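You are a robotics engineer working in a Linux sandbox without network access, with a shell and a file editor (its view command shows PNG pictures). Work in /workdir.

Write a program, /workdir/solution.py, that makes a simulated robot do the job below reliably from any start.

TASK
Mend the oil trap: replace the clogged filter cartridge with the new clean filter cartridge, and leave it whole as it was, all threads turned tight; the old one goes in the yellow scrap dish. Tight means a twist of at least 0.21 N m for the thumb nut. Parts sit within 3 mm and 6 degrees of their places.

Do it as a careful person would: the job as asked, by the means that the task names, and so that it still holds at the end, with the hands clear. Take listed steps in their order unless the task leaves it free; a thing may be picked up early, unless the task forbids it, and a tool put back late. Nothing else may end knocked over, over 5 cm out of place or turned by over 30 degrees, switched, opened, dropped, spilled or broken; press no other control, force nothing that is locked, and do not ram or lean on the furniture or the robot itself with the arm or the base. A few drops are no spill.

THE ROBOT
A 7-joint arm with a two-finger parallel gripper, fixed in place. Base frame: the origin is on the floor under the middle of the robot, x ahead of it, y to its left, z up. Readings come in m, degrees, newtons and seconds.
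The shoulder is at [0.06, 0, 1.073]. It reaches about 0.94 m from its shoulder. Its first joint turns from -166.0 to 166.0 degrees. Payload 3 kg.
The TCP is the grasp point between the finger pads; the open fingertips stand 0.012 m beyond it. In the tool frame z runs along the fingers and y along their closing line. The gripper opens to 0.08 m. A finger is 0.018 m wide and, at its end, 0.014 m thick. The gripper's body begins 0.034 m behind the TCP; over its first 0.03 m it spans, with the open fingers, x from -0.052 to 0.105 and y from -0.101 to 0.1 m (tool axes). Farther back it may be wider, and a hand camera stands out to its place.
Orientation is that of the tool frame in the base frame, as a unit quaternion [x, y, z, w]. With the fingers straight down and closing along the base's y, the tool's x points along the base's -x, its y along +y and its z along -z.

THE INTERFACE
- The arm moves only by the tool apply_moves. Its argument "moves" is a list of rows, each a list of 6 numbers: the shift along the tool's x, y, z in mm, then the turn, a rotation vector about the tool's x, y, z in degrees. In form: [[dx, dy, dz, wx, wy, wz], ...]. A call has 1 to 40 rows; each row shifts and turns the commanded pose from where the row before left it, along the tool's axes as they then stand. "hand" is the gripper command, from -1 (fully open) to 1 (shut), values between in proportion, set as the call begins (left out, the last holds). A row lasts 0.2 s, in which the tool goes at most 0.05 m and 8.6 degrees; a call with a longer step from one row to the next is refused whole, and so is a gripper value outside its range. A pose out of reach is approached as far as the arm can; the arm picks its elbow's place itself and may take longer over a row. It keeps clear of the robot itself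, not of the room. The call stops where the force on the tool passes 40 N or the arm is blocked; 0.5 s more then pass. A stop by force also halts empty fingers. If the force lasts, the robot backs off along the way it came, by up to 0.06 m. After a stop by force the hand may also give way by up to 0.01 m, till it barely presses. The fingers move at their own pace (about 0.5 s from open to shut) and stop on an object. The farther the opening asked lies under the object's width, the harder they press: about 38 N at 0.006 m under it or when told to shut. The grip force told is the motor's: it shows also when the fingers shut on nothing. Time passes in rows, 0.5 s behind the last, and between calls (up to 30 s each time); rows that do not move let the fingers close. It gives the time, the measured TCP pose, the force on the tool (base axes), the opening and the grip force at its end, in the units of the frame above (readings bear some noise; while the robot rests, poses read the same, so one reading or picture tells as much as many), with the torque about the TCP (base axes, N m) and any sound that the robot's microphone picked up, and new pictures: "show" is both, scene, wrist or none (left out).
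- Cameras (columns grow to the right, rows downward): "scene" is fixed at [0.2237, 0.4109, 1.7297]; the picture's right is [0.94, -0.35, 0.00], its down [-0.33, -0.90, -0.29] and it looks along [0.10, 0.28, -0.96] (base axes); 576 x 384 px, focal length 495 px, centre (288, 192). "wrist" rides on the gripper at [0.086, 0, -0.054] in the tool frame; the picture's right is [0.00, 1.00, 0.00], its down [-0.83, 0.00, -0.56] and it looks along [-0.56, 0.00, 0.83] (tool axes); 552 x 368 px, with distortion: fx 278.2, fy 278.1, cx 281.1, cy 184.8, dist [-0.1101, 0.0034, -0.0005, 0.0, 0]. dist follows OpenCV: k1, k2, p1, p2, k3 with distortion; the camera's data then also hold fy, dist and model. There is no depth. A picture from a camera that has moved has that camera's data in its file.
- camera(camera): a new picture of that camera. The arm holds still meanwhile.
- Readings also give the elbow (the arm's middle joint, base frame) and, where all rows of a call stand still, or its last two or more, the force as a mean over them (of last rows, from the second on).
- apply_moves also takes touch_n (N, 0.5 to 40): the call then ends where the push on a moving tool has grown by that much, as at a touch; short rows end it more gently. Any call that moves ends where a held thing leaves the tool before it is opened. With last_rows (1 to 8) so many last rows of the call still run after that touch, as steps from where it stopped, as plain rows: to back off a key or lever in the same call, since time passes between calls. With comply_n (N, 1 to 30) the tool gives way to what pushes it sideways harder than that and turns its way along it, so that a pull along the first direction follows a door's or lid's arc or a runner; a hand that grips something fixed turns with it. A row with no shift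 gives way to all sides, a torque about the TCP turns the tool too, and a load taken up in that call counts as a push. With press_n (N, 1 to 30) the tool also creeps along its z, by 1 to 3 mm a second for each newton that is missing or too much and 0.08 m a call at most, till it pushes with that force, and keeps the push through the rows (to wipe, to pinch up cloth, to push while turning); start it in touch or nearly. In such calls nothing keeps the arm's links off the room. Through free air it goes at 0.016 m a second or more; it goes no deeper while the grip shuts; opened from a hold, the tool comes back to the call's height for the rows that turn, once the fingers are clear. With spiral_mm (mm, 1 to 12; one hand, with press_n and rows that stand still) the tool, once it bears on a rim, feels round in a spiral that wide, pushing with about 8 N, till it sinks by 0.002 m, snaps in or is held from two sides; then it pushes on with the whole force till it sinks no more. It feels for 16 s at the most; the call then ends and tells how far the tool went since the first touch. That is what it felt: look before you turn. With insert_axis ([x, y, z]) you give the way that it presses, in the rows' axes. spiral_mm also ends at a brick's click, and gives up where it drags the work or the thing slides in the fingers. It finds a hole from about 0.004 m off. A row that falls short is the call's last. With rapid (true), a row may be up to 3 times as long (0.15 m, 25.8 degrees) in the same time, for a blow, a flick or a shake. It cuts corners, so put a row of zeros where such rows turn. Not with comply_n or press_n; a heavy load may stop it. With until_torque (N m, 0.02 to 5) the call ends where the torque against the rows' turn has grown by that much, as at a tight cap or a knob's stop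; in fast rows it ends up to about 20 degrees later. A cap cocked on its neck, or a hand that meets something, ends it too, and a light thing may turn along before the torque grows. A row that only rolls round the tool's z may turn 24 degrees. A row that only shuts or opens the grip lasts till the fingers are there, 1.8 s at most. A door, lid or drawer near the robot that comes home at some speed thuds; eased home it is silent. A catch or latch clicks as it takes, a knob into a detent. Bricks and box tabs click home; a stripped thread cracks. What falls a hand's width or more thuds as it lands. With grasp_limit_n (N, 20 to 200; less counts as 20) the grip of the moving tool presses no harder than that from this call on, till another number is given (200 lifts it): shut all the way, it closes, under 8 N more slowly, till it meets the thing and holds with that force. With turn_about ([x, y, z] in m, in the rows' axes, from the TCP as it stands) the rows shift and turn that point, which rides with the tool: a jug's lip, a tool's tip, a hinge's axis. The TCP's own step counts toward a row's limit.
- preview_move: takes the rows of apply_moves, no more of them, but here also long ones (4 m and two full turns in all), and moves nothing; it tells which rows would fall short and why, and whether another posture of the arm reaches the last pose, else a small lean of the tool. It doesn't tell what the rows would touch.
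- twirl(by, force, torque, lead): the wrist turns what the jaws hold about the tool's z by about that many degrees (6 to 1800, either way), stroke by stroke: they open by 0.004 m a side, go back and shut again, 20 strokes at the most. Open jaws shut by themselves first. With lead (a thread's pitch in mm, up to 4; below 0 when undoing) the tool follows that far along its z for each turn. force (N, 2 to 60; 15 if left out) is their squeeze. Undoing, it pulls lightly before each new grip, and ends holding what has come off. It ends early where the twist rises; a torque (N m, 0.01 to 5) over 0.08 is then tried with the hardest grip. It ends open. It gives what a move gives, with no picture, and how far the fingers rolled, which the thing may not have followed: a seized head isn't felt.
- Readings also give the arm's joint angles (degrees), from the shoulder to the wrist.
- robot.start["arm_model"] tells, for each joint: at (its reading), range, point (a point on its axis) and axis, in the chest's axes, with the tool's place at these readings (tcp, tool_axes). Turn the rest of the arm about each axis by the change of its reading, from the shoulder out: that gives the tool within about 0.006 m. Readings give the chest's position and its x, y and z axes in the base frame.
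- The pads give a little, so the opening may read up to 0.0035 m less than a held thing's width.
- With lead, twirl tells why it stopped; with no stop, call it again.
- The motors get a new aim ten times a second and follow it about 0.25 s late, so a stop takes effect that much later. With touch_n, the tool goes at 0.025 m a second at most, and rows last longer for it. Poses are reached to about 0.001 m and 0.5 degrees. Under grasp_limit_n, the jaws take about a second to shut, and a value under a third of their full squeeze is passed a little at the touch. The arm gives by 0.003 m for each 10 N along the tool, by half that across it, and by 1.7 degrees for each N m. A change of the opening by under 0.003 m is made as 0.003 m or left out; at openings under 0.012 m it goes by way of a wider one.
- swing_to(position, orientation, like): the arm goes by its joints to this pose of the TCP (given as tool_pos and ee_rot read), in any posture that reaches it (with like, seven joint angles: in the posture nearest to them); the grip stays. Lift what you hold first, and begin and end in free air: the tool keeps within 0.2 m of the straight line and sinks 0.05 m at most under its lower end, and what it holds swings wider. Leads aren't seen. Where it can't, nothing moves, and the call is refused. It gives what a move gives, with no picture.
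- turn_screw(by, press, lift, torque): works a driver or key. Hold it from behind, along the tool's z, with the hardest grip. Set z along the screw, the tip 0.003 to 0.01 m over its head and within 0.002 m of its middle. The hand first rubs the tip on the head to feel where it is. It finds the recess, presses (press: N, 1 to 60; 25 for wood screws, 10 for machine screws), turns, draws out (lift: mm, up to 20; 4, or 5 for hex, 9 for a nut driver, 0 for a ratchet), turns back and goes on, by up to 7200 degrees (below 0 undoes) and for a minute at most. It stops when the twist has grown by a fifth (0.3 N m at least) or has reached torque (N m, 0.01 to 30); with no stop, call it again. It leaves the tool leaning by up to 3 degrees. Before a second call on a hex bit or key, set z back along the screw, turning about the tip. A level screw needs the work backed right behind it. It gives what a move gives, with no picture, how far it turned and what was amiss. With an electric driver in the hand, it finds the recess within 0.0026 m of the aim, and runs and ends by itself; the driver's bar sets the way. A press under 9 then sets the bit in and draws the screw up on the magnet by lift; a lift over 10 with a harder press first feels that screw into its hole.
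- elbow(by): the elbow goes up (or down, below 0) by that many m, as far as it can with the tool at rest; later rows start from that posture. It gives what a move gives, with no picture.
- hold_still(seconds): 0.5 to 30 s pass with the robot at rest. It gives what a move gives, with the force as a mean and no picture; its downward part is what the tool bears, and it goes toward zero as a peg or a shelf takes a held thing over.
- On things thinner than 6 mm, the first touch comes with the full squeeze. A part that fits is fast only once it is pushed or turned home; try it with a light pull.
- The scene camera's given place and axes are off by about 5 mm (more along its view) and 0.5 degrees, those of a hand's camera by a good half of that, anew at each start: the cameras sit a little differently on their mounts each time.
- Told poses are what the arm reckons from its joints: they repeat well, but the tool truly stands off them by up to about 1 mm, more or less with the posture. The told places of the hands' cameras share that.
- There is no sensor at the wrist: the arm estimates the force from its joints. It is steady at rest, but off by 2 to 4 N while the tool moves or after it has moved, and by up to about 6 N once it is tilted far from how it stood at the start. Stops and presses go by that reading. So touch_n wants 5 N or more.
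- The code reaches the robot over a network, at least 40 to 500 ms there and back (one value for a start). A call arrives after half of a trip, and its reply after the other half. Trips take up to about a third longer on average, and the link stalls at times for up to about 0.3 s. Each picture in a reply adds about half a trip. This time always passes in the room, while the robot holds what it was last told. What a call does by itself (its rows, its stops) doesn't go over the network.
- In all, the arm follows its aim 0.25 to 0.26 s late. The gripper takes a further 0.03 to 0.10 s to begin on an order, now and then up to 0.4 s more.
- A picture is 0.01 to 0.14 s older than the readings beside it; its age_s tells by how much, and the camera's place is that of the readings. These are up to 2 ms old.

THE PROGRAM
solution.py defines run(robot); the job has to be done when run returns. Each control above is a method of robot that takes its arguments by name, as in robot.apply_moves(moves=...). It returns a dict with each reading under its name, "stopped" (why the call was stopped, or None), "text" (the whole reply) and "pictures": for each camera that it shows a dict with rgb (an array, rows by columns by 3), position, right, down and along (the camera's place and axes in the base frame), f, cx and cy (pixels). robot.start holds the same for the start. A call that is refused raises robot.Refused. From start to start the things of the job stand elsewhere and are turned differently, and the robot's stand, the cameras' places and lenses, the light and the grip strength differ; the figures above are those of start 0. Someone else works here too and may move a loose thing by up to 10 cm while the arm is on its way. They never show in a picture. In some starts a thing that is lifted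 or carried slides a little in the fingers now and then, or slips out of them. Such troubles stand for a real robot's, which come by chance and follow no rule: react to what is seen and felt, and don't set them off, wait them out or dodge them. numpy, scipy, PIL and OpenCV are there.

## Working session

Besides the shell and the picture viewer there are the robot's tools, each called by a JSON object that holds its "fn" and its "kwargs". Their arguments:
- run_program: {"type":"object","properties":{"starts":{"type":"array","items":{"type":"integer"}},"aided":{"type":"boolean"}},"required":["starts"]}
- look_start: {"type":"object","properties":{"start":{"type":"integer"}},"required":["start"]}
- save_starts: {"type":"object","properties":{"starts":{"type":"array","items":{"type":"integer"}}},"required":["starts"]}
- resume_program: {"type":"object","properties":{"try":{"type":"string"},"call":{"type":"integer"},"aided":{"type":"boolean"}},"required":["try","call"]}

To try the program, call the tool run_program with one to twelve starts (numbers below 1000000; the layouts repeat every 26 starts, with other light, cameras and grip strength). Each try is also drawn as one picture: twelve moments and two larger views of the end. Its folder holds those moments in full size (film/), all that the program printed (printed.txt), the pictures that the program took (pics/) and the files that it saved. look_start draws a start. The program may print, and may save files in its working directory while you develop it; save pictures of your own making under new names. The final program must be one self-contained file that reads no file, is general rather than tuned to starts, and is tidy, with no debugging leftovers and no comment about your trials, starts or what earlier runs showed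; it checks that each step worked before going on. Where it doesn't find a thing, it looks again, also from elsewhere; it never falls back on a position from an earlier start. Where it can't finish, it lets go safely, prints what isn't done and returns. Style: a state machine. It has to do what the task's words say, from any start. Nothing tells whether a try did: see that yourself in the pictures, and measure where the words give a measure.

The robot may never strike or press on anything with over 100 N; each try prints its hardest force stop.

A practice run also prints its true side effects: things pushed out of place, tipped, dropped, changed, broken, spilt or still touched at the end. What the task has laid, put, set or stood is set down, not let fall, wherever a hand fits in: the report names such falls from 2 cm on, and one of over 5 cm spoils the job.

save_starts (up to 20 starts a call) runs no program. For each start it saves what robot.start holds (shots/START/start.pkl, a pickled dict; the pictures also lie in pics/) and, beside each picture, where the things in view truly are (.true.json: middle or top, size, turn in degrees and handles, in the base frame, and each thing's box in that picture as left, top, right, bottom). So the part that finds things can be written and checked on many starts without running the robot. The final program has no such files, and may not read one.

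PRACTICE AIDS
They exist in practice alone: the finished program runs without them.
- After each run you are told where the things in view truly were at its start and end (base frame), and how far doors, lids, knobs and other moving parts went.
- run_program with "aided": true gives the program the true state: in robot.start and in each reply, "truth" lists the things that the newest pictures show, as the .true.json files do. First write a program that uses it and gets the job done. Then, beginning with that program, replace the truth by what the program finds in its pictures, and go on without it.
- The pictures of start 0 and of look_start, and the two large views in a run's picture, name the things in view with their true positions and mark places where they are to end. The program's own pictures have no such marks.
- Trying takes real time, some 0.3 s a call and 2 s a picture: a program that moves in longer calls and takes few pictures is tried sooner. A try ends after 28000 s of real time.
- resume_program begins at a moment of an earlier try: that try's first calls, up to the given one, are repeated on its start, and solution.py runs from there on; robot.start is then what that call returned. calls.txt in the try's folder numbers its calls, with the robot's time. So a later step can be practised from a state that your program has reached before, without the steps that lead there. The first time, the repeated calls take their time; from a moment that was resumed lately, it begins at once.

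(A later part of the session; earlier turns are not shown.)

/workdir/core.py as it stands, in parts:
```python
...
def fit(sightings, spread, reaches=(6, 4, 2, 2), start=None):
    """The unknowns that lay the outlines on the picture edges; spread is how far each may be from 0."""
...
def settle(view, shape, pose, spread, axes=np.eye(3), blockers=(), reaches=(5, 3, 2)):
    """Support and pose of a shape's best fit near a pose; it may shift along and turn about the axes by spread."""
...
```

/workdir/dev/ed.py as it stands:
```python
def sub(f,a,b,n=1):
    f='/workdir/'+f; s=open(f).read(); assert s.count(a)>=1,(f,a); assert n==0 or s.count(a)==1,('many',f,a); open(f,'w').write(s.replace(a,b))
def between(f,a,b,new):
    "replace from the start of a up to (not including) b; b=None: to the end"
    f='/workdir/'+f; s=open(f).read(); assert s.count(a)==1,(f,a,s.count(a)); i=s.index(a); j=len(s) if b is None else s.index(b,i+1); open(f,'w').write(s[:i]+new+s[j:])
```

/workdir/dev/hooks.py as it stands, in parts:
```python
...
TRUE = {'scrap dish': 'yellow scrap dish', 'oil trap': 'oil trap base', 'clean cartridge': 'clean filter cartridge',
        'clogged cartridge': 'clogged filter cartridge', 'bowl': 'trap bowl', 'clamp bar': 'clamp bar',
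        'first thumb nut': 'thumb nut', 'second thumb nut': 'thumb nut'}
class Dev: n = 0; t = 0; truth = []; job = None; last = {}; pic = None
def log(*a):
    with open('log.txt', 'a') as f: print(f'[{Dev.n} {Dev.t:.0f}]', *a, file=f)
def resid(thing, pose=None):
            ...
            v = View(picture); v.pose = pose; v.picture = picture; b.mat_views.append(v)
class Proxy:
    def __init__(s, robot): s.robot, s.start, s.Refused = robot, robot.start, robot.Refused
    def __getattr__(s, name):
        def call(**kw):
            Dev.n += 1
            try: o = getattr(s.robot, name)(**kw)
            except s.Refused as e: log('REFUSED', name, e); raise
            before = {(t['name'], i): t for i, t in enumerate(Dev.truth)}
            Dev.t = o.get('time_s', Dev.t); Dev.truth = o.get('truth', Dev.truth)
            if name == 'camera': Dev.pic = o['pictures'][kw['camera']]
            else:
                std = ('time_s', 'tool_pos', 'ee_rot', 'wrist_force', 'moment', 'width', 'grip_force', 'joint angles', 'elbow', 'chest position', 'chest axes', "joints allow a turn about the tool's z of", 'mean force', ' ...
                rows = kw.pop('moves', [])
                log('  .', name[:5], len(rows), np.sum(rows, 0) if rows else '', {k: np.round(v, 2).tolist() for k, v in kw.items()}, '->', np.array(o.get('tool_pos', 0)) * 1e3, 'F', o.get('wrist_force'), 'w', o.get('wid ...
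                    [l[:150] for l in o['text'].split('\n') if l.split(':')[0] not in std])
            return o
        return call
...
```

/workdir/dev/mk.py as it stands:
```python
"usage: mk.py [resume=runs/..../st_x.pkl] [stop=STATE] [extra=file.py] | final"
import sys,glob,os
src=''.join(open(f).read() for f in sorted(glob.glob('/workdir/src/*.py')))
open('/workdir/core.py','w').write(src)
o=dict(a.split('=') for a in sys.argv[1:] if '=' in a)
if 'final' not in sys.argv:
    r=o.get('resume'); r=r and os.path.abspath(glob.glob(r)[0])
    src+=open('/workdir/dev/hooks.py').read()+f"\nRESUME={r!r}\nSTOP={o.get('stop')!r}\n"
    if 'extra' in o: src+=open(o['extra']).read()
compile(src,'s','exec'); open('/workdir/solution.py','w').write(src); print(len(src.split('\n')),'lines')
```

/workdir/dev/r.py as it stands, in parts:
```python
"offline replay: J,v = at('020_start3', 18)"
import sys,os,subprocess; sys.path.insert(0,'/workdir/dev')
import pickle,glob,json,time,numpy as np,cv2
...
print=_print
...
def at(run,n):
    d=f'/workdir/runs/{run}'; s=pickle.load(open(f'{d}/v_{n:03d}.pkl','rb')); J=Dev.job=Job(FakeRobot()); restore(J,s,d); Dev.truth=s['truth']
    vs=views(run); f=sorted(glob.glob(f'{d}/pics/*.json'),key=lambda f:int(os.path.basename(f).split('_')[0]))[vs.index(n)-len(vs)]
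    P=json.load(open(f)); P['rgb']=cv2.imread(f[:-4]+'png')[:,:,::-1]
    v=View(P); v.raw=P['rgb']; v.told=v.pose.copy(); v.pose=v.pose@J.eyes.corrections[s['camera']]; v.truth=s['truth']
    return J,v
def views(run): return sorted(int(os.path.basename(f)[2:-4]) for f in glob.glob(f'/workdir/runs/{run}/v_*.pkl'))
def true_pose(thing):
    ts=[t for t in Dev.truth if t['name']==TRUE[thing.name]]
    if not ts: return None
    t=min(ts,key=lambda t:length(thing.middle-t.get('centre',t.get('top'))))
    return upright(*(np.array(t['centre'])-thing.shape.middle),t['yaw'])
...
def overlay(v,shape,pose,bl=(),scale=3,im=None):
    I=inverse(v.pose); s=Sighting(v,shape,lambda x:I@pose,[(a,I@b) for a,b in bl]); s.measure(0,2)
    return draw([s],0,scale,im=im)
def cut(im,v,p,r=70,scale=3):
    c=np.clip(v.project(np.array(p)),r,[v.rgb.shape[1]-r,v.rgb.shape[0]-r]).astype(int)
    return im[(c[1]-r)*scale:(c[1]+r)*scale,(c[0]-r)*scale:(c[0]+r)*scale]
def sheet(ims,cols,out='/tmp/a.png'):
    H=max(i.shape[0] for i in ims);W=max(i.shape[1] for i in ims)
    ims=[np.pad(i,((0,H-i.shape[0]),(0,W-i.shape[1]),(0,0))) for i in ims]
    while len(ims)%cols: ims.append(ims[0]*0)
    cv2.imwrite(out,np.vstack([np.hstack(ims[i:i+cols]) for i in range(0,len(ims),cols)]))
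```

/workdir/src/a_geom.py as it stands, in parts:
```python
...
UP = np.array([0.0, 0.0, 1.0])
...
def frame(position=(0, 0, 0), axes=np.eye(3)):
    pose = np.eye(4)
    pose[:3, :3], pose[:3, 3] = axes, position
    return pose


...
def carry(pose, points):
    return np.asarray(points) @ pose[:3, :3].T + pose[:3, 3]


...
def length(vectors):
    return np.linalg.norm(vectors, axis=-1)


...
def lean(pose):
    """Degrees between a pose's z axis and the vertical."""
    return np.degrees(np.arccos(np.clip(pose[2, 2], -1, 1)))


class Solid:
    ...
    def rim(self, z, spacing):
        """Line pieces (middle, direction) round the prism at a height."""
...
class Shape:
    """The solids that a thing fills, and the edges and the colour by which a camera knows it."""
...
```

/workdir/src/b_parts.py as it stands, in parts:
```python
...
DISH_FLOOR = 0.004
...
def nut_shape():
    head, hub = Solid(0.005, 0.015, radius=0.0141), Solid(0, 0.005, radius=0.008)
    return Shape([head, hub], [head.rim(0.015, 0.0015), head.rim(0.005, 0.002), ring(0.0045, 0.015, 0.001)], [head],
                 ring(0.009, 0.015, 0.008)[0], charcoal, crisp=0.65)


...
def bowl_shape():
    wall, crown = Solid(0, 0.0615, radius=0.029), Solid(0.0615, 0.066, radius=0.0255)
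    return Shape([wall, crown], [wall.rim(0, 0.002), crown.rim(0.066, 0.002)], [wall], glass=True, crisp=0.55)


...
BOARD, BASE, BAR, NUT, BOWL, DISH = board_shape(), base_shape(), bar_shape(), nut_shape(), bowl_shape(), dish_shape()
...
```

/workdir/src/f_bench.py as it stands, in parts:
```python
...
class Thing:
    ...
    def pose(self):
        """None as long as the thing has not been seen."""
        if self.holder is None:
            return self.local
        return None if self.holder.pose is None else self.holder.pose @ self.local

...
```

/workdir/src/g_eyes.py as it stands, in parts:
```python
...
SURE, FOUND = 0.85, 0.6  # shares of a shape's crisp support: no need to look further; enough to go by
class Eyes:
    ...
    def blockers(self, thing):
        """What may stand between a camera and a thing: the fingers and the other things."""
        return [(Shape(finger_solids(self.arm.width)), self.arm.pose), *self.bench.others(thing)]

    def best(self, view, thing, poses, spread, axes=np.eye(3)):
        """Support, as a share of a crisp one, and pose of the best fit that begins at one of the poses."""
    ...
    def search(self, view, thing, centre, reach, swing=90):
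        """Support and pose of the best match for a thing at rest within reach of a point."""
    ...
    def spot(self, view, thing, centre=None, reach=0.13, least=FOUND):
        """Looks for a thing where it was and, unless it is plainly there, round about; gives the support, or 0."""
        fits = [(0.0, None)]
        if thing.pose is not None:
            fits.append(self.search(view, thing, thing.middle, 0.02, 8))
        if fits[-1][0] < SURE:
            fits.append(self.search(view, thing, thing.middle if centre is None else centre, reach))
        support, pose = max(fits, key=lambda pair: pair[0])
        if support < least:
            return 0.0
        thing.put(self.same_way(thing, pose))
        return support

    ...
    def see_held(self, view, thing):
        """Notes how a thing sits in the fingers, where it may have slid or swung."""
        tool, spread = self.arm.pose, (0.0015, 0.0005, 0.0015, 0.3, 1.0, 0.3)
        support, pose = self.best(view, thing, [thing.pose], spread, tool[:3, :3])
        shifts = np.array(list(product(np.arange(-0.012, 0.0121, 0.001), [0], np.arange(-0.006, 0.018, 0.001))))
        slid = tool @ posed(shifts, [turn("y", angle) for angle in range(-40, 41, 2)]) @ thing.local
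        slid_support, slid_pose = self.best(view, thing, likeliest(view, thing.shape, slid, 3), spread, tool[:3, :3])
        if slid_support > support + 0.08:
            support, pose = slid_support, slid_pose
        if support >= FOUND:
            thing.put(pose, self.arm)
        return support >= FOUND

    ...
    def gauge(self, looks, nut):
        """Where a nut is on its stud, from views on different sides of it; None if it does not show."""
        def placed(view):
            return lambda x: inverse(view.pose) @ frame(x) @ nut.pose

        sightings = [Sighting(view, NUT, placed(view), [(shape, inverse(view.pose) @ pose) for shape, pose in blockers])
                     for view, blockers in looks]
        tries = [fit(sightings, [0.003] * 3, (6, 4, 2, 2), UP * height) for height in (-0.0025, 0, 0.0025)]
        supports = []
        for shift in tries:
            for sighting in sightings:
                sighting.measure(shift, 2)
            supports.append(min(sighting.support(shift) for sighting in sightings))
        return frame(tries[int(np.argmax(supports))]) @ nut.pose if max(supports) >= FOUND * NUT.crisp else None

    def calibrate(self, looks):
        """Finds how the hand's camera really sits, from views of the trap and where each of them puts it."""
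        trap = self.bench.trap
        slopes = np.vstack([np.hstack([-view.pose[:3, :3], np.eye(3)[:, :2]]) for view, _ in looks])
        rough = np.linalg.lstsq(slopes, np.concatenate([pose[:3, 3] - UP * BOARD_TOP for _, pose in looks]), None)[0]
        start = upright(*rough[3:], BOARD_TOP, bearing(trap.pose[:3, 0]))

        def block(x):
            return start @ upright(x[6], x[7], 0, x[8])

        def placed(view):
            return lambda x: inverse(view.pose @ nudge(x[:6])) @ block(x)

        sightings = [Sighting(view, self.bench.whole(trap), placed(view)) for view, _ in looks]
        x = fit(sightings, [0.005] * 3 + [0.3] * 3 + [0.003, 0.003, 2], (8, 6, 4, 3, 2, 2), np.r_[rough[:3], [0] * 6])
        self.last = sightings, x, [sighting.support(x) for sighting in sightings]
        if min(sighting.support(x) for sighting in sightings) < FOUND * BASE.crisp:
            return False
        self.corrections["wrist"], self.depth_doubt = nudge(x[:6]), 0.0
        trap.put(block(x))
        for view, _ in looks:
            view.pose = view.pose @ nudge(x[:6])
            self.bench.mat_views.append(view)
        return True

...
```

```bash
cd /workdir && python3 - <<'EOF'
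import sys; sys.path.insert(0,'/workdir/dev')
from ed import *
sub('src/g_eyes.py','''            fits.append(self.search(view, thing, thing.middle, 0.02, 8))
        if fits[-1][0] < SURE:''','''            fits.append(self.best(view, thing, [thing.pose], (0.003, 0.003, self.depth_doubt, 0, 0, 2)))
            if fits[-1][0] < SURE or self.depth_doubt:
                fits.append(self.search(view, thing, thing.middle, 0.02, 8))
        if max(support for support, _ in fits) < SURE:''')
EOF
cat > /tmp/g4.py <<'EOF'
import sys; sys.path.insert(0,'/workdir/dev')
from r import *
ims=[]
for run,ns in (('020_start13',(151,159)),('020_start1',(156,161)),('020_start8',(169,175))):
  for n in ns:
    J,v=at(run,n); b=J.bench.bowl
    im=cv2.resize(v.raw[:,:,::-1].copy(),None,fx=2,fy=2,interpolation=cv2.INTER_CUBIC)
    im=overlay(v,BOWL,b.pose,J.eyes.blockers(b),scale=2)
    ims.append(cut(im,v,b.middle,105,2))
sheet(ims[::2]+ims[1::2],3)
EOF
python3 /tmp/g4.py
```

```text
(no output)
```

View /tmp/a.png

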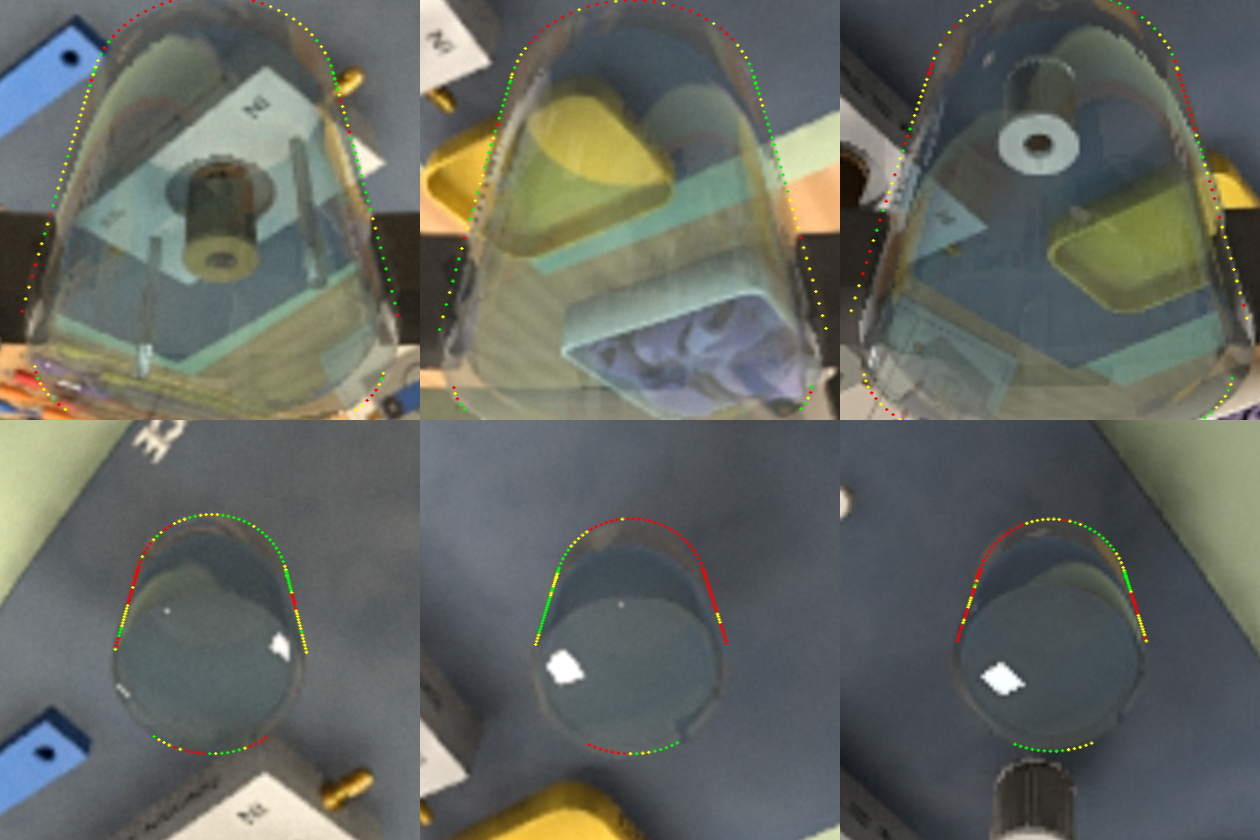

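```bash
cd /workdir && cat > /tmp/g5.py <<'EOF'
import sys; sys.path.insert(0,'/workdir/dev')
from r import *
ims=[]
for run,pairs in (('020_start8',[(17,19),(28,30),(39,41),(49,51),(62,64),(74,76),(96,98),(129,131)]),('020_start1',[(17,19),(28,30),(49,51),(81,83),(114,116)]),('020_start3',[(27,29)]),('020_start13',[(17,19),(51,53),(75,77)])):
    vs=views(run); looks=[]
    for n in vs[1:4]:
        J,v=at(run,n); J.eyes.spot(v,J.bench.trap); looks.append((v,J.bench.trap.pose))
    J.eyes.calibrate(looks); C=J.eyes.corrections['wrist']
    for pair in pairs:
        looks=[]
        for n in pair:
            J,v=at(run,n); v.pose=v.told@C; nut=min(J.bench.nuts,key=lambda t:length(t.middle-J.arm.pose[:3,3])); looks.append((v,J.eyes.blockers(nut)))
        p=J.eyes.gauge(looks,nut); q=p if p is not None else true_pose(nut)
        su=[settle(v,NUT,q,[0]*6,blockers=bl,reaches=(2,))[0] for v,bl in looks]
        print(run,pair,p is not None,np.array(su),resid(nut,q),'z %.2f'%(1e3*(q[2,3]-.833)))
        if pair in((39,41),(27,29),(81,83)): ims+=[cut(overlay(v,NUT,q,bl),v,q[:3,3]+.01*UP,62) for v,bl in looks]
sheet(ims[::2]+ims[1::2],3)
EOF
python3 /tmp/g5.py
```

```text
020_start8 (17, 19) True [0.49 0.5 ] err [-0.07 -0.22  0.84] tilt 0.0/0 yaw -50.0 z 0.34
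020_start8 (28, 30) True [0.51 0.54] err [0.01 0.28 0.68] tilt 0.0/0 yaw -50.0 z 3.18
020_start8 (39, 41) True [0.54 0.49] err [0.24 0.01 0.98] tilt 0.0/0 yaw -51.0 z 5.48
020_start8 (49, 51) True [0.54 0.52] err [0.02 0.04 0.69] tilt 0.0/0 yaw -51.0 z 5.19
020_start8 (62, 64) True [0.47 0.52] err [-0.93  0.09  0.16] tilt 0.0/0 yaw -51.0 z 7.66
020_start8 (74, 76) True [0.51 0.51] err [-0.31 -0.17  0.47] tilt 0.0/0 yaw -51.0 z 7.97
020_start8 (96, 98) True [0.49 0.49] err [0.08 0.04 0.84] tilt 0.0/0 yaw -53.0 z 0.34
020_start8 (129, 131) True [0.52 0.54] err [-0.29 -0.34  0.13] tilt 0.0/0 yaw -60.0 z 7.63
020_start1 (17, 19) False [0.54 0.34] err [0. 0. 0.] tilt 0.0/0 yaw -97.0 z -0.50
020_start1 (28, 30) True [0.54 0.52] err [ 0.4  -0.51  0.5 ] tilt 0.0/0 yaw -97.0 z -0.00
020_start1 (49, 51) True [0.57 0.6 ] err [ 0.08 -1.01  0.69] tilt 0.0/0 yaw -96.0 z 5.19
020_start1 (81, 83) True [0.55 0.56] err [-0.63 -0.68  0.84] tilt 0.0/0 yaw -97.0 z 0.34
020_start1 (114, 116) True [0.56 0.57] err [-0.46 -1.38  0.08] tilt 0.0/0 yaw -100.0 z 7.58
020_start3 (27, 29) True [0.49 0.66] err [ 0.53 -0.4   0.98] tilt 0.0/0 yaw -1.0 z 0.48
020_start13 (17, 19) True [0.54 0.62] err [-0.66  0.76  0.85] tilt 0.0/0 yaw -7.0 z 0.35
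020_start13 (51, 53) True [0.6  0.71] err [ 0.16 -0.09  0.11] tilt 0.0/0 yaw -6.0 z 7.61
020_start13 (75, 77) True [0.53 0.68] err [0.29 0.56 0.44] tilt 0.0/0 yaw -7.0 z -0.06
```

View /tmp/a.png

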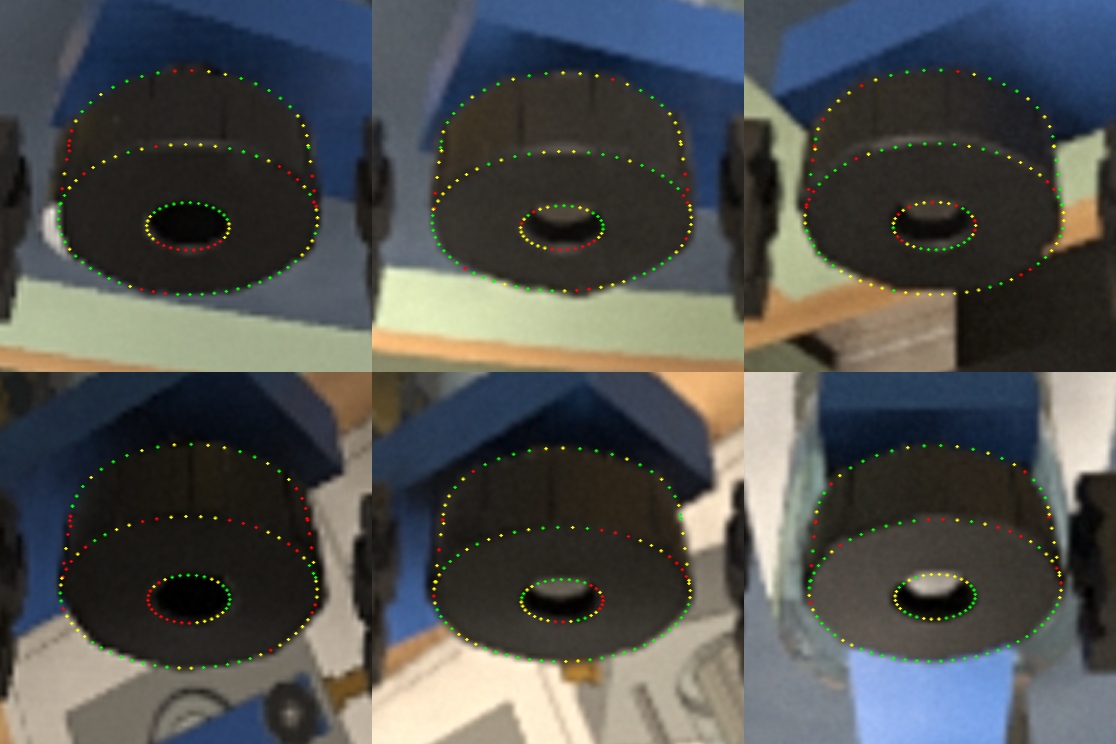

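```bash
cd /workdir && python3 - <<'EOF'
import sys; sys.path.insert(0,'/workdir/dev')
from ed import *
between('src/g_eyes.py','        tries = [fit(sightings','    def calibrate','''        fits = []
        for start in 0.0025 * np.vstack([np.zeros(3), np.eye(3), -np.eye(3)]):
            shift = fit(sightings, [0.003] * 3, (6, 4, 2, 2), start)
            fits.append((np.mean([sighting.support(shift) for sighting in sightings]), shift))
        support, shift = max(fits, key=lambda pair: pair[0])
        return frame(shift) @ nut.pose if support >= FOUND * NUT.crisp else None

''')
sub('src/b_parts.py','charcoal, crisp=0.65)','charcoal, crisp=0.58)')
sub('src/b_parts.py','''    return Shape([wall, crown], [wall.rim(0, 0.002), crown.rim(0.066, 0.002)], [wall], glass=True, crisp=0.55)''','''    lines = [wall.rim(0, 0.002), wall.rim(wall.top, 0.002), crown.rim(crown.top, 0.002)]
    return Shape([wall, crown], lines, [wall], glass=True, crisp=0.42)''')
sub('src/g_eyes.py','''        support, pose = self.best(view, thing, [thing.pose], spread, tool[:3, :3])
''','''        if thing.shape.glass:
            return True
        support, pose = self.best(view, thing, [thing.pose], spread, tool[:3, :3])
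''')
sub('dev/hooks.py','''            before = {(t['name'], i): t for i, t in enumerate(Dev.truth)}
            Dev.t = o.get('time_s', Dev.t); Dev.truth = o.get('truth', Dev.truth)
''','''            Dev.t = o.get('time_s', Dev.t); Dev.truth = o.get('truth', Dev.truth)
            with open('raw.pk', 'ab') as f: pickle.dump((Dev.n, name, kw, {k: v for k, v in o.items() if k != 'pictures'}), f)
            watch(o)
''')
sub('dev/hooks.py','class Proxy:','''def watch(o):
    "logs true things that are not where the program thinks"
    b, arm = Dev.job.bench, Dev.job.arm
    if Dev.job.eyes.depth_doubt or 'tool_pos' not in o: return
    tool = frame(o['tool_pos'], Rotation.from_quat(o['ee_rot']).as_matrix())
    for thing in b.things:
        ts = [t for t in Dev.truth if t['name'] == TRUE[thing.name]]
        if thing.pose is None or not ts: continue
        carried = thing.holder is arm or thing.holder is not None and thing.holder.holder is arm
        if carried and thing.holder is not arm: continue
        pose = tool @ thing.local if carried else thing.pose
        m = carry(pose, thing.shape.middle) if thing is not b.dish else pose[:3, 3] + UP * DISH_FLOOR
        t = min(ts, key=lambda t: length(m - t.get('centre', t.get('top'))))
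        e = (t.get('centre', t.get('top')) - m) * 1e3
        if thing.shape is NUT and len(ts) < 2 and length(e) > 30: continue
        now = np.r_[tool[:3, :3].T @ e if carried else e, t.get('tilt', 0) - lean(pose)]
        was = Dev.last.get(thing.name, np.zeros(4))
        if length(now - was) > (2.2 if carried else 4) and length(now) > 2.2: log('!! TRUE', thing.name, 'in hand' if carried else 'at rest', now, t.get('centre'), t.get('tilt'), t.get('yaw'))
        if length(now - was) > (2.2 if carried else 4): Dev.last[thing.name] = now
class Proxy:''')
EOF
python3 dev/mk.py
```

```text
1724 lines
```

{"fn": "run_program", "kwargs": {"starts": [3,1,8,13], "aided": true}}

```text
start 3: the program ran to its end; ended at 747 s after 411 calls; force stops 0; side effects: none; picture: runs/021_start3/film.png
truly, at the start (base frame, m): oil trap base middle [0.285, 0.557, 0.787], turned -1.0 degrees; clean filter cartridge middle [0.468, 0.573, 0.753], turned 62.0 degrees; trap bowl middle [0.285, 0.557, 0.788], turned -1.0 degrees; clamp bar middle [0.285, 0.557, 0.827], turned -1.0 degrees; thumb nut middle [0.229, 0.558, 0.84], turned -1.0 degrees; thumb nut middle [0.341, 0.556, 0.84], turned -1.0 degrees; clogged filter cartridge middle [0.285, 0.557, 0.78], turned -1.0 degrees; yellow scrap dish top [0.18, 0.689, 0.732], turned 2.0 degrees
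truly, at the end (base frame, m): oil trap base middle [0.287, 0.557, 0.787], turned 0.0 degrees; clean filter cartridge middle [0.287, 0.557, 0.78], turned 106.0 degrees; trap bowl middle [0.287, 0.556, 0.788], turned 30.0 degrees; clamp bar middle [0.287, 0.556, 0.827], turned 0.0 degrees; thumb nut middle [0.231, 0.557, 0.84], turned -143.0 degrees; thumb nut middle [0.343, 0.556, 0.84], turned 166.0 degrees; clogged filter cartridge middle [0.181, 0.691, 0.757], turned 12.0 degrees; yellow scrap dish top [0.18, 0.69, 0.732], turned 2.0 degrees; parts board middle [0.372, 0.615, 0.727], turned 2.0 degrees; scrap dish middle [0.18, 0.69, 0.74], turned 2.0 degrees
Trying to fit the clamp bar: the arm did not get where it was sent (stopped in row 4: the held thing left the tool; the commanded pose is now the measured one).
The oil trap is mended.
calls 411 sim 747s real 1204s cpu 46s

start 1: the program ran to its end; ended at 492 s after 226 calls; force stops 0; side effects: none; picture: runs/021_start1/film.png
truly, at the start (base frame, m): oil trap base middle [0.685, 0.271, 0.787], turned -97.0 degrees; clean filter cartridge middle [0.577, 0.132, 0.753], turned 123.0 degrees; trap bowl middle [0.685, 0.271, 0.788], turned -97.0 degrees; clamp bar middle [0.685, 0.271, 0.827], turned -97.0 degrees; thumb nut middle [0.692, 0.326, 0.84], turned -97.0 degrees; thumb nut middle [0.678, 0.215, 0.84], turned -97.0 degrees; clogged filter cartridge middle [0.685, 0.271, 0.78], turned -97.0 degrees; yellow scrap dish top [0.683, 0.445, 0.732], turned -88.0 degrees
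truly, at the end (base frame, m): oil trap base middle [0.684, 0.271, 0.787], turned -98.0 degrees; clean filter cartridge middle [0.683, 0.271, 0.78], turned -177.0 degrees; trap bowl middle [0.565, 0.324, 0.761], turned -90.0 degrees; clamp bar middle [0.677, 0.093, 0.734], turned -150.0 degrees; thumb nut middle [0.546, 0.423, 0.735], turned 153.0 degrees; clogged filter cartridge middle [0.681, 0.445, 0.757], turned -167.0 degrees; yellow scrap dish top [0.683, 0.446, 0.732], turned -88.0 degrees; scrap dish middle [0.683, 0.446, 0.74], turned -88.0 degrees; parts board middle [0.608, 0.254, 0.727], turned -88.0 degrees; purple face towel middle [0.7, 0.676, 0.743], its own corners [[0.628, 0.754, 0.728], [0.622, 0.597, 0.739], [0.764, 0.605, 0.753], [0.716, 0.732, 0.763]], 29% lying open; white towel dish middle [0.7, 0.675, 0.74], turned -90.0 degrees; oil trap leaflet middle [0.913, 0.213, 0.853], turned -86.0 degrees
Trying to fit the bowl: the fingers have missed the bowl.
Trying to fit the bowl: the fingers have missed the bowl.
Trying to fit the bowl: the fingers have missed the bowl.
Trying to fit the bowl: the fingers have missed the bowl.
Not done: fit the bowl; fit the clamp bar; screw on the thumb nuts; tighten the thumb nuts; put the trap back; check the work.
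calls 226 sim 492s real 698s cpu 34s

start 8: the program ran to its end; ended at 825 s after 411 calls; force stops 0; side effects: none; picture: runs/021_start8/film.png
truly, at the start (base frame, m): oil trap base middle [0.288, 0.678, 0.787], turned -50.0 degrees; clean filter cartridge middle [0.176, 0.634, 0.753], turned -81.0 degrees; trap bowl middle [0.288, 0.678, 0.788], turned -50.0 degrees; clamp bar middle [0.288, 0.678, 0.827], turned -50.0 degrees; thumb nut middle [0.252, 0.721, 0.84], turned -50.0 degrees; thumb nut middle [0.323, 0.635, 0.84], turned -50.0 degrees; clogged filter cartridge middle [0.288, 0.678, 0.78], turned -50.0 degrees; yellow scrap dish top [0.094, 0.747, 0.732], turned 129.0 degrees; red toner plug middle [0.503, 0.405, 0.726], turned 135.0 degrees; purple toner plug middle [0.473, 0.435, 0.726], turned 135.0 degrees; orange toner plug middle [0.533, 0.375, 0.726], turned 135.0 degrees; yellow toner plug middle [0.443, 0.465, 0.726], turned 135.0 degrees; blue toner plug middle [0.563, 0.345, 0.726], turned 135.0 degrees; purple toner plug middle [0.53, 0.462, 0.726], turned 135.0 degrees; red toner plug middle [0.56, 0.432, 0.726], turned 135.0 degrees; green toner plug middle [0.593, 0.315, 0.726], turned 135.0 degrees
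truly, at the end (base frame, m): oil trap base middle [0.284, 0.683, 0.787], turned -49.0 degrees; clean filter cartridge middle [0.284, 0.683, 0.78], turned -76.0 degrees; trap bowl middle [0.284, 0.683, 0.788], turned -22.0 degrees; clamp bar middle [0.285, 0.683, 0.827], turned -50.0 degrees; thumb nut middle [0.248, 0.726, 0.841], turned 37.0 degrees; thumb nut middle [0.321, 0.641, 0.84], turned 101.0 degrees; clogged filter cartridge middle [0.096, 0.749, 0.757], turned -37.0 degrees; yellow scrap dish top [0.094, 0.747, 0.732], turned 129.0 degrees; parts board middle [0.195, 0.667, 0.727], turned -47.0 degrees; scrap dish middle [0.094, 0.747, 0.74], turned 129.0 degrees; oil trap leaflet middle [0.402, 0.86, 0.853], turned -46.0 degrees; yellow toner plug middle [0.443, 0.465, 0.726], turned 135.0 degrees; yellow toner plug middle [0.5, 0.492, 0.726], turned 135.0 degrees; purple toner plug middle [0.473, 0.435, 0.726], turned 135.0 degrees; purple toner plug middle [0.53, 0.462, 0.726], turned 135.0 degrees; red toner plug middle [0.503, 0.405, 0.726], turned 135.0 degrees
Trying to tighten the thumb nuts: the first thumb nut has not come tight.
The oil trap is mended.
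calls 411 sim 825s real 1380s cpu 55s

start 13: the program ran to its end; ended at 919 s after 452 calls; force stops 0; side effects: none; picture: runs/021_start13/film.png
truly, at the start (base frame, m): oil trap base middle [0.456, 0.605, 0.787], turned -7.0 degrees; clean filter cartridge middle [0.607, 0.562, 0.753], turned 125.0 degrees; trap bowl middle [0.456, 0.605, 0.788], turned -7.0 degrees; clamp bar middle [0.456, 0.605, 0.827], turned -7.0 degrees; thumb nut middle [0.401, 0.612, 0.84], turned -7.0 degrees; thumb nut middle [0.512, 0.598, 0.84], turned -7.0 degrees; clogged filter cartridge middle [0.456, 0.605, 0.78], turned -7.0 degrees; yellow scrap dish top [0.251, 0.696, 0.732], turned -4.0 degrees; purple face towel middle [-0.026, 0.7, 0.743], its own corners [[-0.104, 0.628, 0.728], [0.053, 0.622, 0.739], [0.045, 0.764, 0.753], [-0.082, 0.716, 0.763]], 29% lying open; white towel dish middle [-0.025, 0.7, 0.74], turned 0.0 degrees
truly, at the end (base frame, m): oil trap base middle [0.457, 0.602, 0.787], turned -14.0 degrees; clean filter cartridge middle [0.457, 0.602, 0.78], turned 149.0 degrees; trap bowl middle [0.457, 0.602, 0.788], turned 16.0 degrees; clamp bar middle [0.457, 0.602, 0.827], turned -14.0 degrees; thumb nut middle [0.403, 0.615, 0.84], turned 50.0 degrees; thumb nut middle [0.512, 0.588, 0.84], turned 177.0 degrees; clogged filter cartridge middle [0.251, 0.696, 0.757], turned 12.0 degrees; yellow scrap dish top [0.251, 0.696, 0.732], turned -4.0 degrees; parts board middle [0.434, 0.602, 0.727], turned -4.0 degrees; scrap dish middle [0.251, 0.696, 0.74], turned -4.0 degrees; oil trap leaflet middle [0.398, 0.92, 0.853], turned 3.0 degrees; yellow toner plug middle [0.734, 0.642, 0.726], turned -180.0 degrees
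Trying to tighten the thumb nuts: the second thumb nut has not come tight.
Trying to tighten the thumb nuts: the second thumb nut has not come tight.
The oil trap is mended.
calls 452 sim 919s real 1649s cpu 47s
```

```bash
cd /workdir && cat > dev/lg <<'EOF'
#!/bin/bash
# lg run from to [all]
awk -v a=$2 -v b=$3 -v all=$4 '{n=substr($1,2)+0} n>=a && n<=b && (all!="" || $3!=".")' /workdir/runs/$1/log.txt | sed -e 's/  */ /g' -e 's/tilt 0.0\/0 //' -e 's/ ([0-9.]*s)$//' -e "s/'grasp_limit_n'/gl/" -e 's/ \[\]$//' -e 's/thumb nut/nut/' | cut -c1-${W:-200}
EOF
chmod +x dev/lg; grep -H '!!' runs/021*/log.txt | cut -c10-170; echo; dev/lg 021_start1 195 226 | head -20; echo; dev/lg 021_start3 186 411
```

```text
start1/log.txt:[158 343] !! TRUE bowl at rest [-82.  -90.7  -4.    0. ] [0.565, 0.324, 0.761] 0 -90.0
start3/log.txt:[136 256] !! TRUE clamp bar in hand [-0.1 -0.4  3.1 -0.2] [0.453, 0.673, 0.734] 0 -30.0
start3/log.txt:[217 390] !! TRUE clamp bar in hand [  0.2   0.8 108.5  -0. ] [0.452, 0.673, 0.734] 0 -35.0
start8/log.txt:[200 397] !! TRUE bowl in hand [ 2.1 -0.6 -0.9 -0.4] [0.286, 0.677, 0.788] 0 -24.0
start8/log.txt:[309 576] !! TRUE oil trap at rest [-3.1  6.8  0.5 -0. ] [0.285, 0.682, 0.787] 0 -45.0
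start8/log.txt:[309 576] !! TRUE clean cartridge at rest [-3.1  6.8 -0.   0. ] [0.285, 0.682, 0.78] 0 -72.0
start8/log.txt:[309 576] !! TRUE bowl at rest [-3.1  5.8 -0.   0. ] [0.285, 0.681, 0.788] 0 -18.0
start8/log.txt:[309 576] !! TRUE clamp bar at rest [-3.1  5.8  1.   1. ] [0.285, 0.681, 0.828] 1 -45.0
start8/log.txt:[309 576] !! TRUE second thumb nut at rest [ 1.7 11.1 -0.6 -0. ] [0.324, 0.642, 0.84] 0 105.0
start8/log.txt:[313 581] !! TRUE first thumb nut at rest [-8.8  2.5  0.2 -0. ] [0.245, 0.722, 0.848] 0 -6.0
start8/log.txt:[372 712] !! TRUE first thumb nut at rest [ 2.7  2.1  0.1 -0. ] [0.247, 0.725, 0.841] 0 43.0

[196 419] spot bowl 0.89 [0.89] err [82.3 90.4 4. ]
[200 431] PRINT Trying to fit the bowl: the fingers have missed the bowl.
[200 431] ===== RECOVER
[201 436] ===== FIT_BOWL
[204 439] spot bowl 0.95 [0.95] err [82.4 90.9 4. ]
[209 451] PRINT Trying to fit the bowl: the fingers have missed the bowl.
[209 451] ===== RECOVER
[210 456] ===== FIT_BOWL
[213 459] spot bowl 0.89 [0.89] err [82.7 89.9 4. ]
[217 471] PRINT Trying to fit the bowl: the fingers have missed the bowl.
[217 471] ===== RECOVER
[218 476] ===== FIT_BOWL
[221 479] spot bowl 0.91 [0.91] err [82.3 89.9 4. ]
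[226 492] PRINT Trying to fit the bowl: the fingers have missed the bowl.
[226 492] ===== GIVE_UP
[226 492] PRINT Not done: fit the bowl; fit the clamp bar; screw on the nuts; tighten the thumb nuts; put the trap back; check the work.
[226 492] PRINT calls 226 sim 492s real 698s cpu 34s

[187 344] lower clean cartridge above 0.1 err [-0. -0.2 0.1] tilt 0.2/0 tool-err [ 0.1 0.2 -0.1] local [-0.8 0.4 41.2]
[191 348] spot oil trap 1.15 [1.15] err [ 0.2 -0.4 -0.5] dyaw 0.1
[191 348] see_seated clean cartridge True [1.32] err [ 0.2 -0.4 0. ]
[191 348] let_go clean cartridge err [ 0.2 -0.4 0. ]
[191 348] ===== FIT_BOWL
[194 352] spot bowl 1.57 [1.57] err [-0.3 0.6 -0. ]
[198 360] clasp bowl w 0.0575 err [ 0.6 0.6 -0. ] tool-err [-0.3 -0.8 0. ] local [ 0.6 0.1 49.2]
[200 364] see_held bowl True [] err [-0.1 0.4 0.2] tilt 0.1/0 tool-err [-0.3 -0.2 -0.2] local [ 0.6 0.1 49.2]
[200 364] spot oil trap 1.18 [1.18] err [ 0. 0.2 -0.5] dyaw 0.2
[203 370] see_held bowl True [] err [-0.4 0.6 -0.7] tilt 0.1/0 tool-err [-0.7 -0.2 0.7] local [ 0.6 0.1 49.2]
[203 370] spot oil trap 1.19 [1.19] err [-0. -0.5 -0.5] dyaw 0.1
[206 374] lower bowl above -0.2 err [ 0.6 -0. -0.2] tilt 0.1/0 tool-err [ 0.5 -0.3 0.2] local [ 0.6 0.1 49.2]
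[210 378] spot oil trap 1.20 [1.2] err [ 0.2 -0.2 -0.5] dyaw 0.2
[210 378] see_seated bowl True [1.48] err [0.2 0.8 0. ]
[210 378] let_go bowl err [0.2 0.8 0. ]
[210 378] ===== FIT_BAR
[213 380] spot clamp bar 1.04 [1.04] err [-0.2 0. 0. ] dyaw -0.1
[216 389] clasp clamp bar w 0.0254 err [-0. 0.3 -0. ] dyaw -1.1 tool-err [-0.2 -0.3 0. ] local [-0.2 -0. 14.5]
[217 390] !! TRUE clamp bar in hand [ 0.2 0.8 108.5 -0. ] [0.452, 0.673, 0.734] 0 -35.0
[217 390] PRINT Trying to fit the clamp bar: the arm did not get where it was sent (stopped in row 4: the held thing left the tool; the commanded pose is now the measured one).
[217 390] ===== RECOVER
[220 395] spot clamp bar 1.00 [0.12, 0.22, 1.0] err [ 1.1 -0.1 0. ] dyaw -0.1
[220 395] seek clamp bar err [ 1.1 -0.1 0. ] dyaw -0.1
[220 395] ===== FIT_BAR
[224 401] spot clamp bar 1.04 [1.04] err [-0.5 0.2 0. ] dyaw -0.3
[227 410] clasp clamp bar w 0.0251 err [-0.2 0.7 0. ] dyaw -0.3 tool-err [-0.6 -0.5 -0. ] local [ 0. 0. 15.3]
[229 413] see_held clamp bar True [0.99, 0.99] err [-0.4 -0.1 -0. ] tilt 0.3/1 dyaw -0.7 tool-err [-0.4 0.1 0. ] local [ 0.2 0.4 14.7]
[229 413] spot oil trap 1.20 [1.2] err [ 0.5 -0.3 -0.5] dyaw 0.1
[232 416] see_held clamp bar True [1.0, 1.0] err [ 0.3 -0.3 0.7] tilt 0.3/1 dyaw -0.8 tool-err [ 0.3 0.3 -0.7] local [ 0.3 0. 14.7]
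[232 416] spot oil trap 1.20 [1.2] err [ 0.1 -0.3 -0.5] dyaw 0.0
[235 422] lower clamp bar above 0.4 err [ 0.2 -0.1 0.4] tilt 0.2/0 dyaw -0.8 tool-err [ 0.2 0.1 -0.4] local [ 0.3 0. 14.7]
[238 424] spot oil trap 1.11 [1.11] err [-0.6 -0.4 -0.5] dyaw 0.1
[238 424] see_seated clamp bar True [0.96] err [ 0.4 -0.4 0. ] dyaw -0.9
[238 424] let_go clamp bar err [ 0.4 -0.4 0. ] dyaw -0.9
[238 424] ===== FIT_NUTS
[241 428] spot second nut 1.15 [1.15] err [ 0.4 -0.2 0.5] yaw -167.0
[244 437] clasp second nut w 0.0278 err [ 0.4 -0. -0.5] yaw -166.0 tool-err [0.4 0.1 0.5] local [-0.7 -0. 14.5]
[246 440] see_held second nut True [1.0, 1.03] err [-0.6 -0.3 -0.3] tilt 0.2/0 yaw 178.0 tool-err [-0.5 0.4 0.3] local [-1.1 0.7 14.7]
[246 440] spot oil trap 0.99 [0.99] err [-0.1 -0.6 -0.5] dyaw 0.1
[249 443] see_held second nut True [1.02, 1.05] err [-0.3 -0.5 -0.5] tilt 0.4/1 yaw 179.0 tool-err [-0.2 0.6 0.5] local [-1.5 0.3 14.7]
[249 443] spot oil trap 0.94 [0.94] err [-0.5 -0. -0.5] dyaw 0.2
[252 448] lower second nut above 0.1 err [-0.5 0.3 -0.4] tilt 0.1/0 yaw 178.0 tool-err [-0.5 -0.2 0.4] local [-1.5 0.3 14.7]
[255 450] spot oil trap 0.90 [0.9] err [-0.1 0.1 -0.5] dyaw -0.9
[255 450] see_seated second nut True [1.06] err [-0.1 0.3 -0.4] yaw 178.0
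[255 450] let_go second nut err [-0.1 0.3 -0.4] yaw 178.0
[259 457] spot oil trap 1.05 [1.05] err [ 1.7 0.3 -0.5] dyaw -1.0
[267 467] gauge second nut height 7.40 err [ 1.2 0.4 -0. ] yaw 178.0
[274 476] gauge second nut height 6.87 err [1. 0.6 0.4] yaw -63.0
[280 485] gauge second nut height 6.29 err [-0.2 0.8 0.9] yaw 57.0
[287 495] gauge second nut height 5.07 err [ 0.5 -0.3 0.6] yaw 177.0
[297 517] gauge second nut height 2.79 err [-0.1 -0.3 0.4] yaw 174.0
[307 537] gauge second nut height 0.28 err [ 0.6 -0.2 0.8] yaw 173.0
[312 545] spot first nut 1.09 [1.09] err [0.6 0.1 0.5] yaw -150.0
[316 554] clasp first nut w 0.0273 err [-0.2 0.1 -0.5] yaw -150.0 tool-err [-0.1 0.2 0.5] local [-0.2 -0. 15.3]
[319 559] see_held first nut True [1.16, 1.21] err [ 0.1 0.8 -0.5] tilt 0.3/0 yaw -120.0 tool-err [-0.7 -0.5 0.5] local [-0.4 -0.1 15.5]
[319 559] spot oil trap 0.95 [0.95] err [ 0.2 -0.3 -0.5] dyaw -0.7
[322 562] see_held first nut True [1.15, 1.19] err [-0.2 0.5 0.1] tilt 0.8/0 yaw -120.0 tool-err [-0.5 -0.1 -0.1] local [-0.7 0.1 15.3]
[322 562] spot oil trap 0.99 [0.99] err [-0.1 -0.1 -0.5] dyaw -0.7
[325 566] lower first nut above -0.1 err [-0.5 0.5 -0.1] tilt 0.3/0 yaw -122.0 tool-err [-0.7 0.3 0.1] local [-0.7 0.1 15.3]
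[328 569] spot oil trap 0.96 [0.96] err [-0.3 -0.3 -0.5] dyaw -0.5
[328 569] see_seated first nut True [1.3] err [-0.3 0.2 -0. ] yaw -122.0
[328 569] let_go first nut err [-0.3 0.2 -0. ] yaw -122.0
[331 574] spot oil trap 0.93 [0.93] err [ 0.4 -0.6 -0.5] dyaw -0.4
[338 582] gauge first nut height 7.14 err [ 0.4 -0.1 0.1] yaw -122.0
[345 592] gauge first nut height 6.40 err [ 1. -0.2 0.4] yaw -3.0
[351 601] gauge first nut height 5.65 err [0.7 0.6 0.6] yaw 114.0
[357 610] gauge first nut height 4.51 err [1. 0.4 0.5] yaw -126.0
[367 630] gauge first nut height 1.95 err [ 1. -0.2 -0.1] yaw -129.0
[372 644] ===== TIGHTEN
[376 652] spot oil trap 0.90 [0.9] err [ 0.6 -0.5 -0.5] dyaw -0.8
[384 662] gauge first nut height 0.44 err [0.7 0.3 0.4] yaw 109.0
[389 690] spot oil trap 1.00 [1.0] err [ 0.2 0.5 -0.5] dyaw 0.2
[396 699] gauge second nut height 0.21 err [ 0.2 -0.3 0.8] yaw 173.0
[401 719] spot oil trap 0.92 [0.92] err [ 0. -0.1 -0.5] dyaw -0.2
[408 728] gauge first nut height -0.48 err [0.6 0.2 0.5] yaw -141.0
[410 744] ===== PUT_TRAP_BACK
[410 744] ===== INSPECT
[411 747] PRINT The oil trap is mended.
[411 747] PRINT calls 411 sim 747s real 1204s cpu 46s
```

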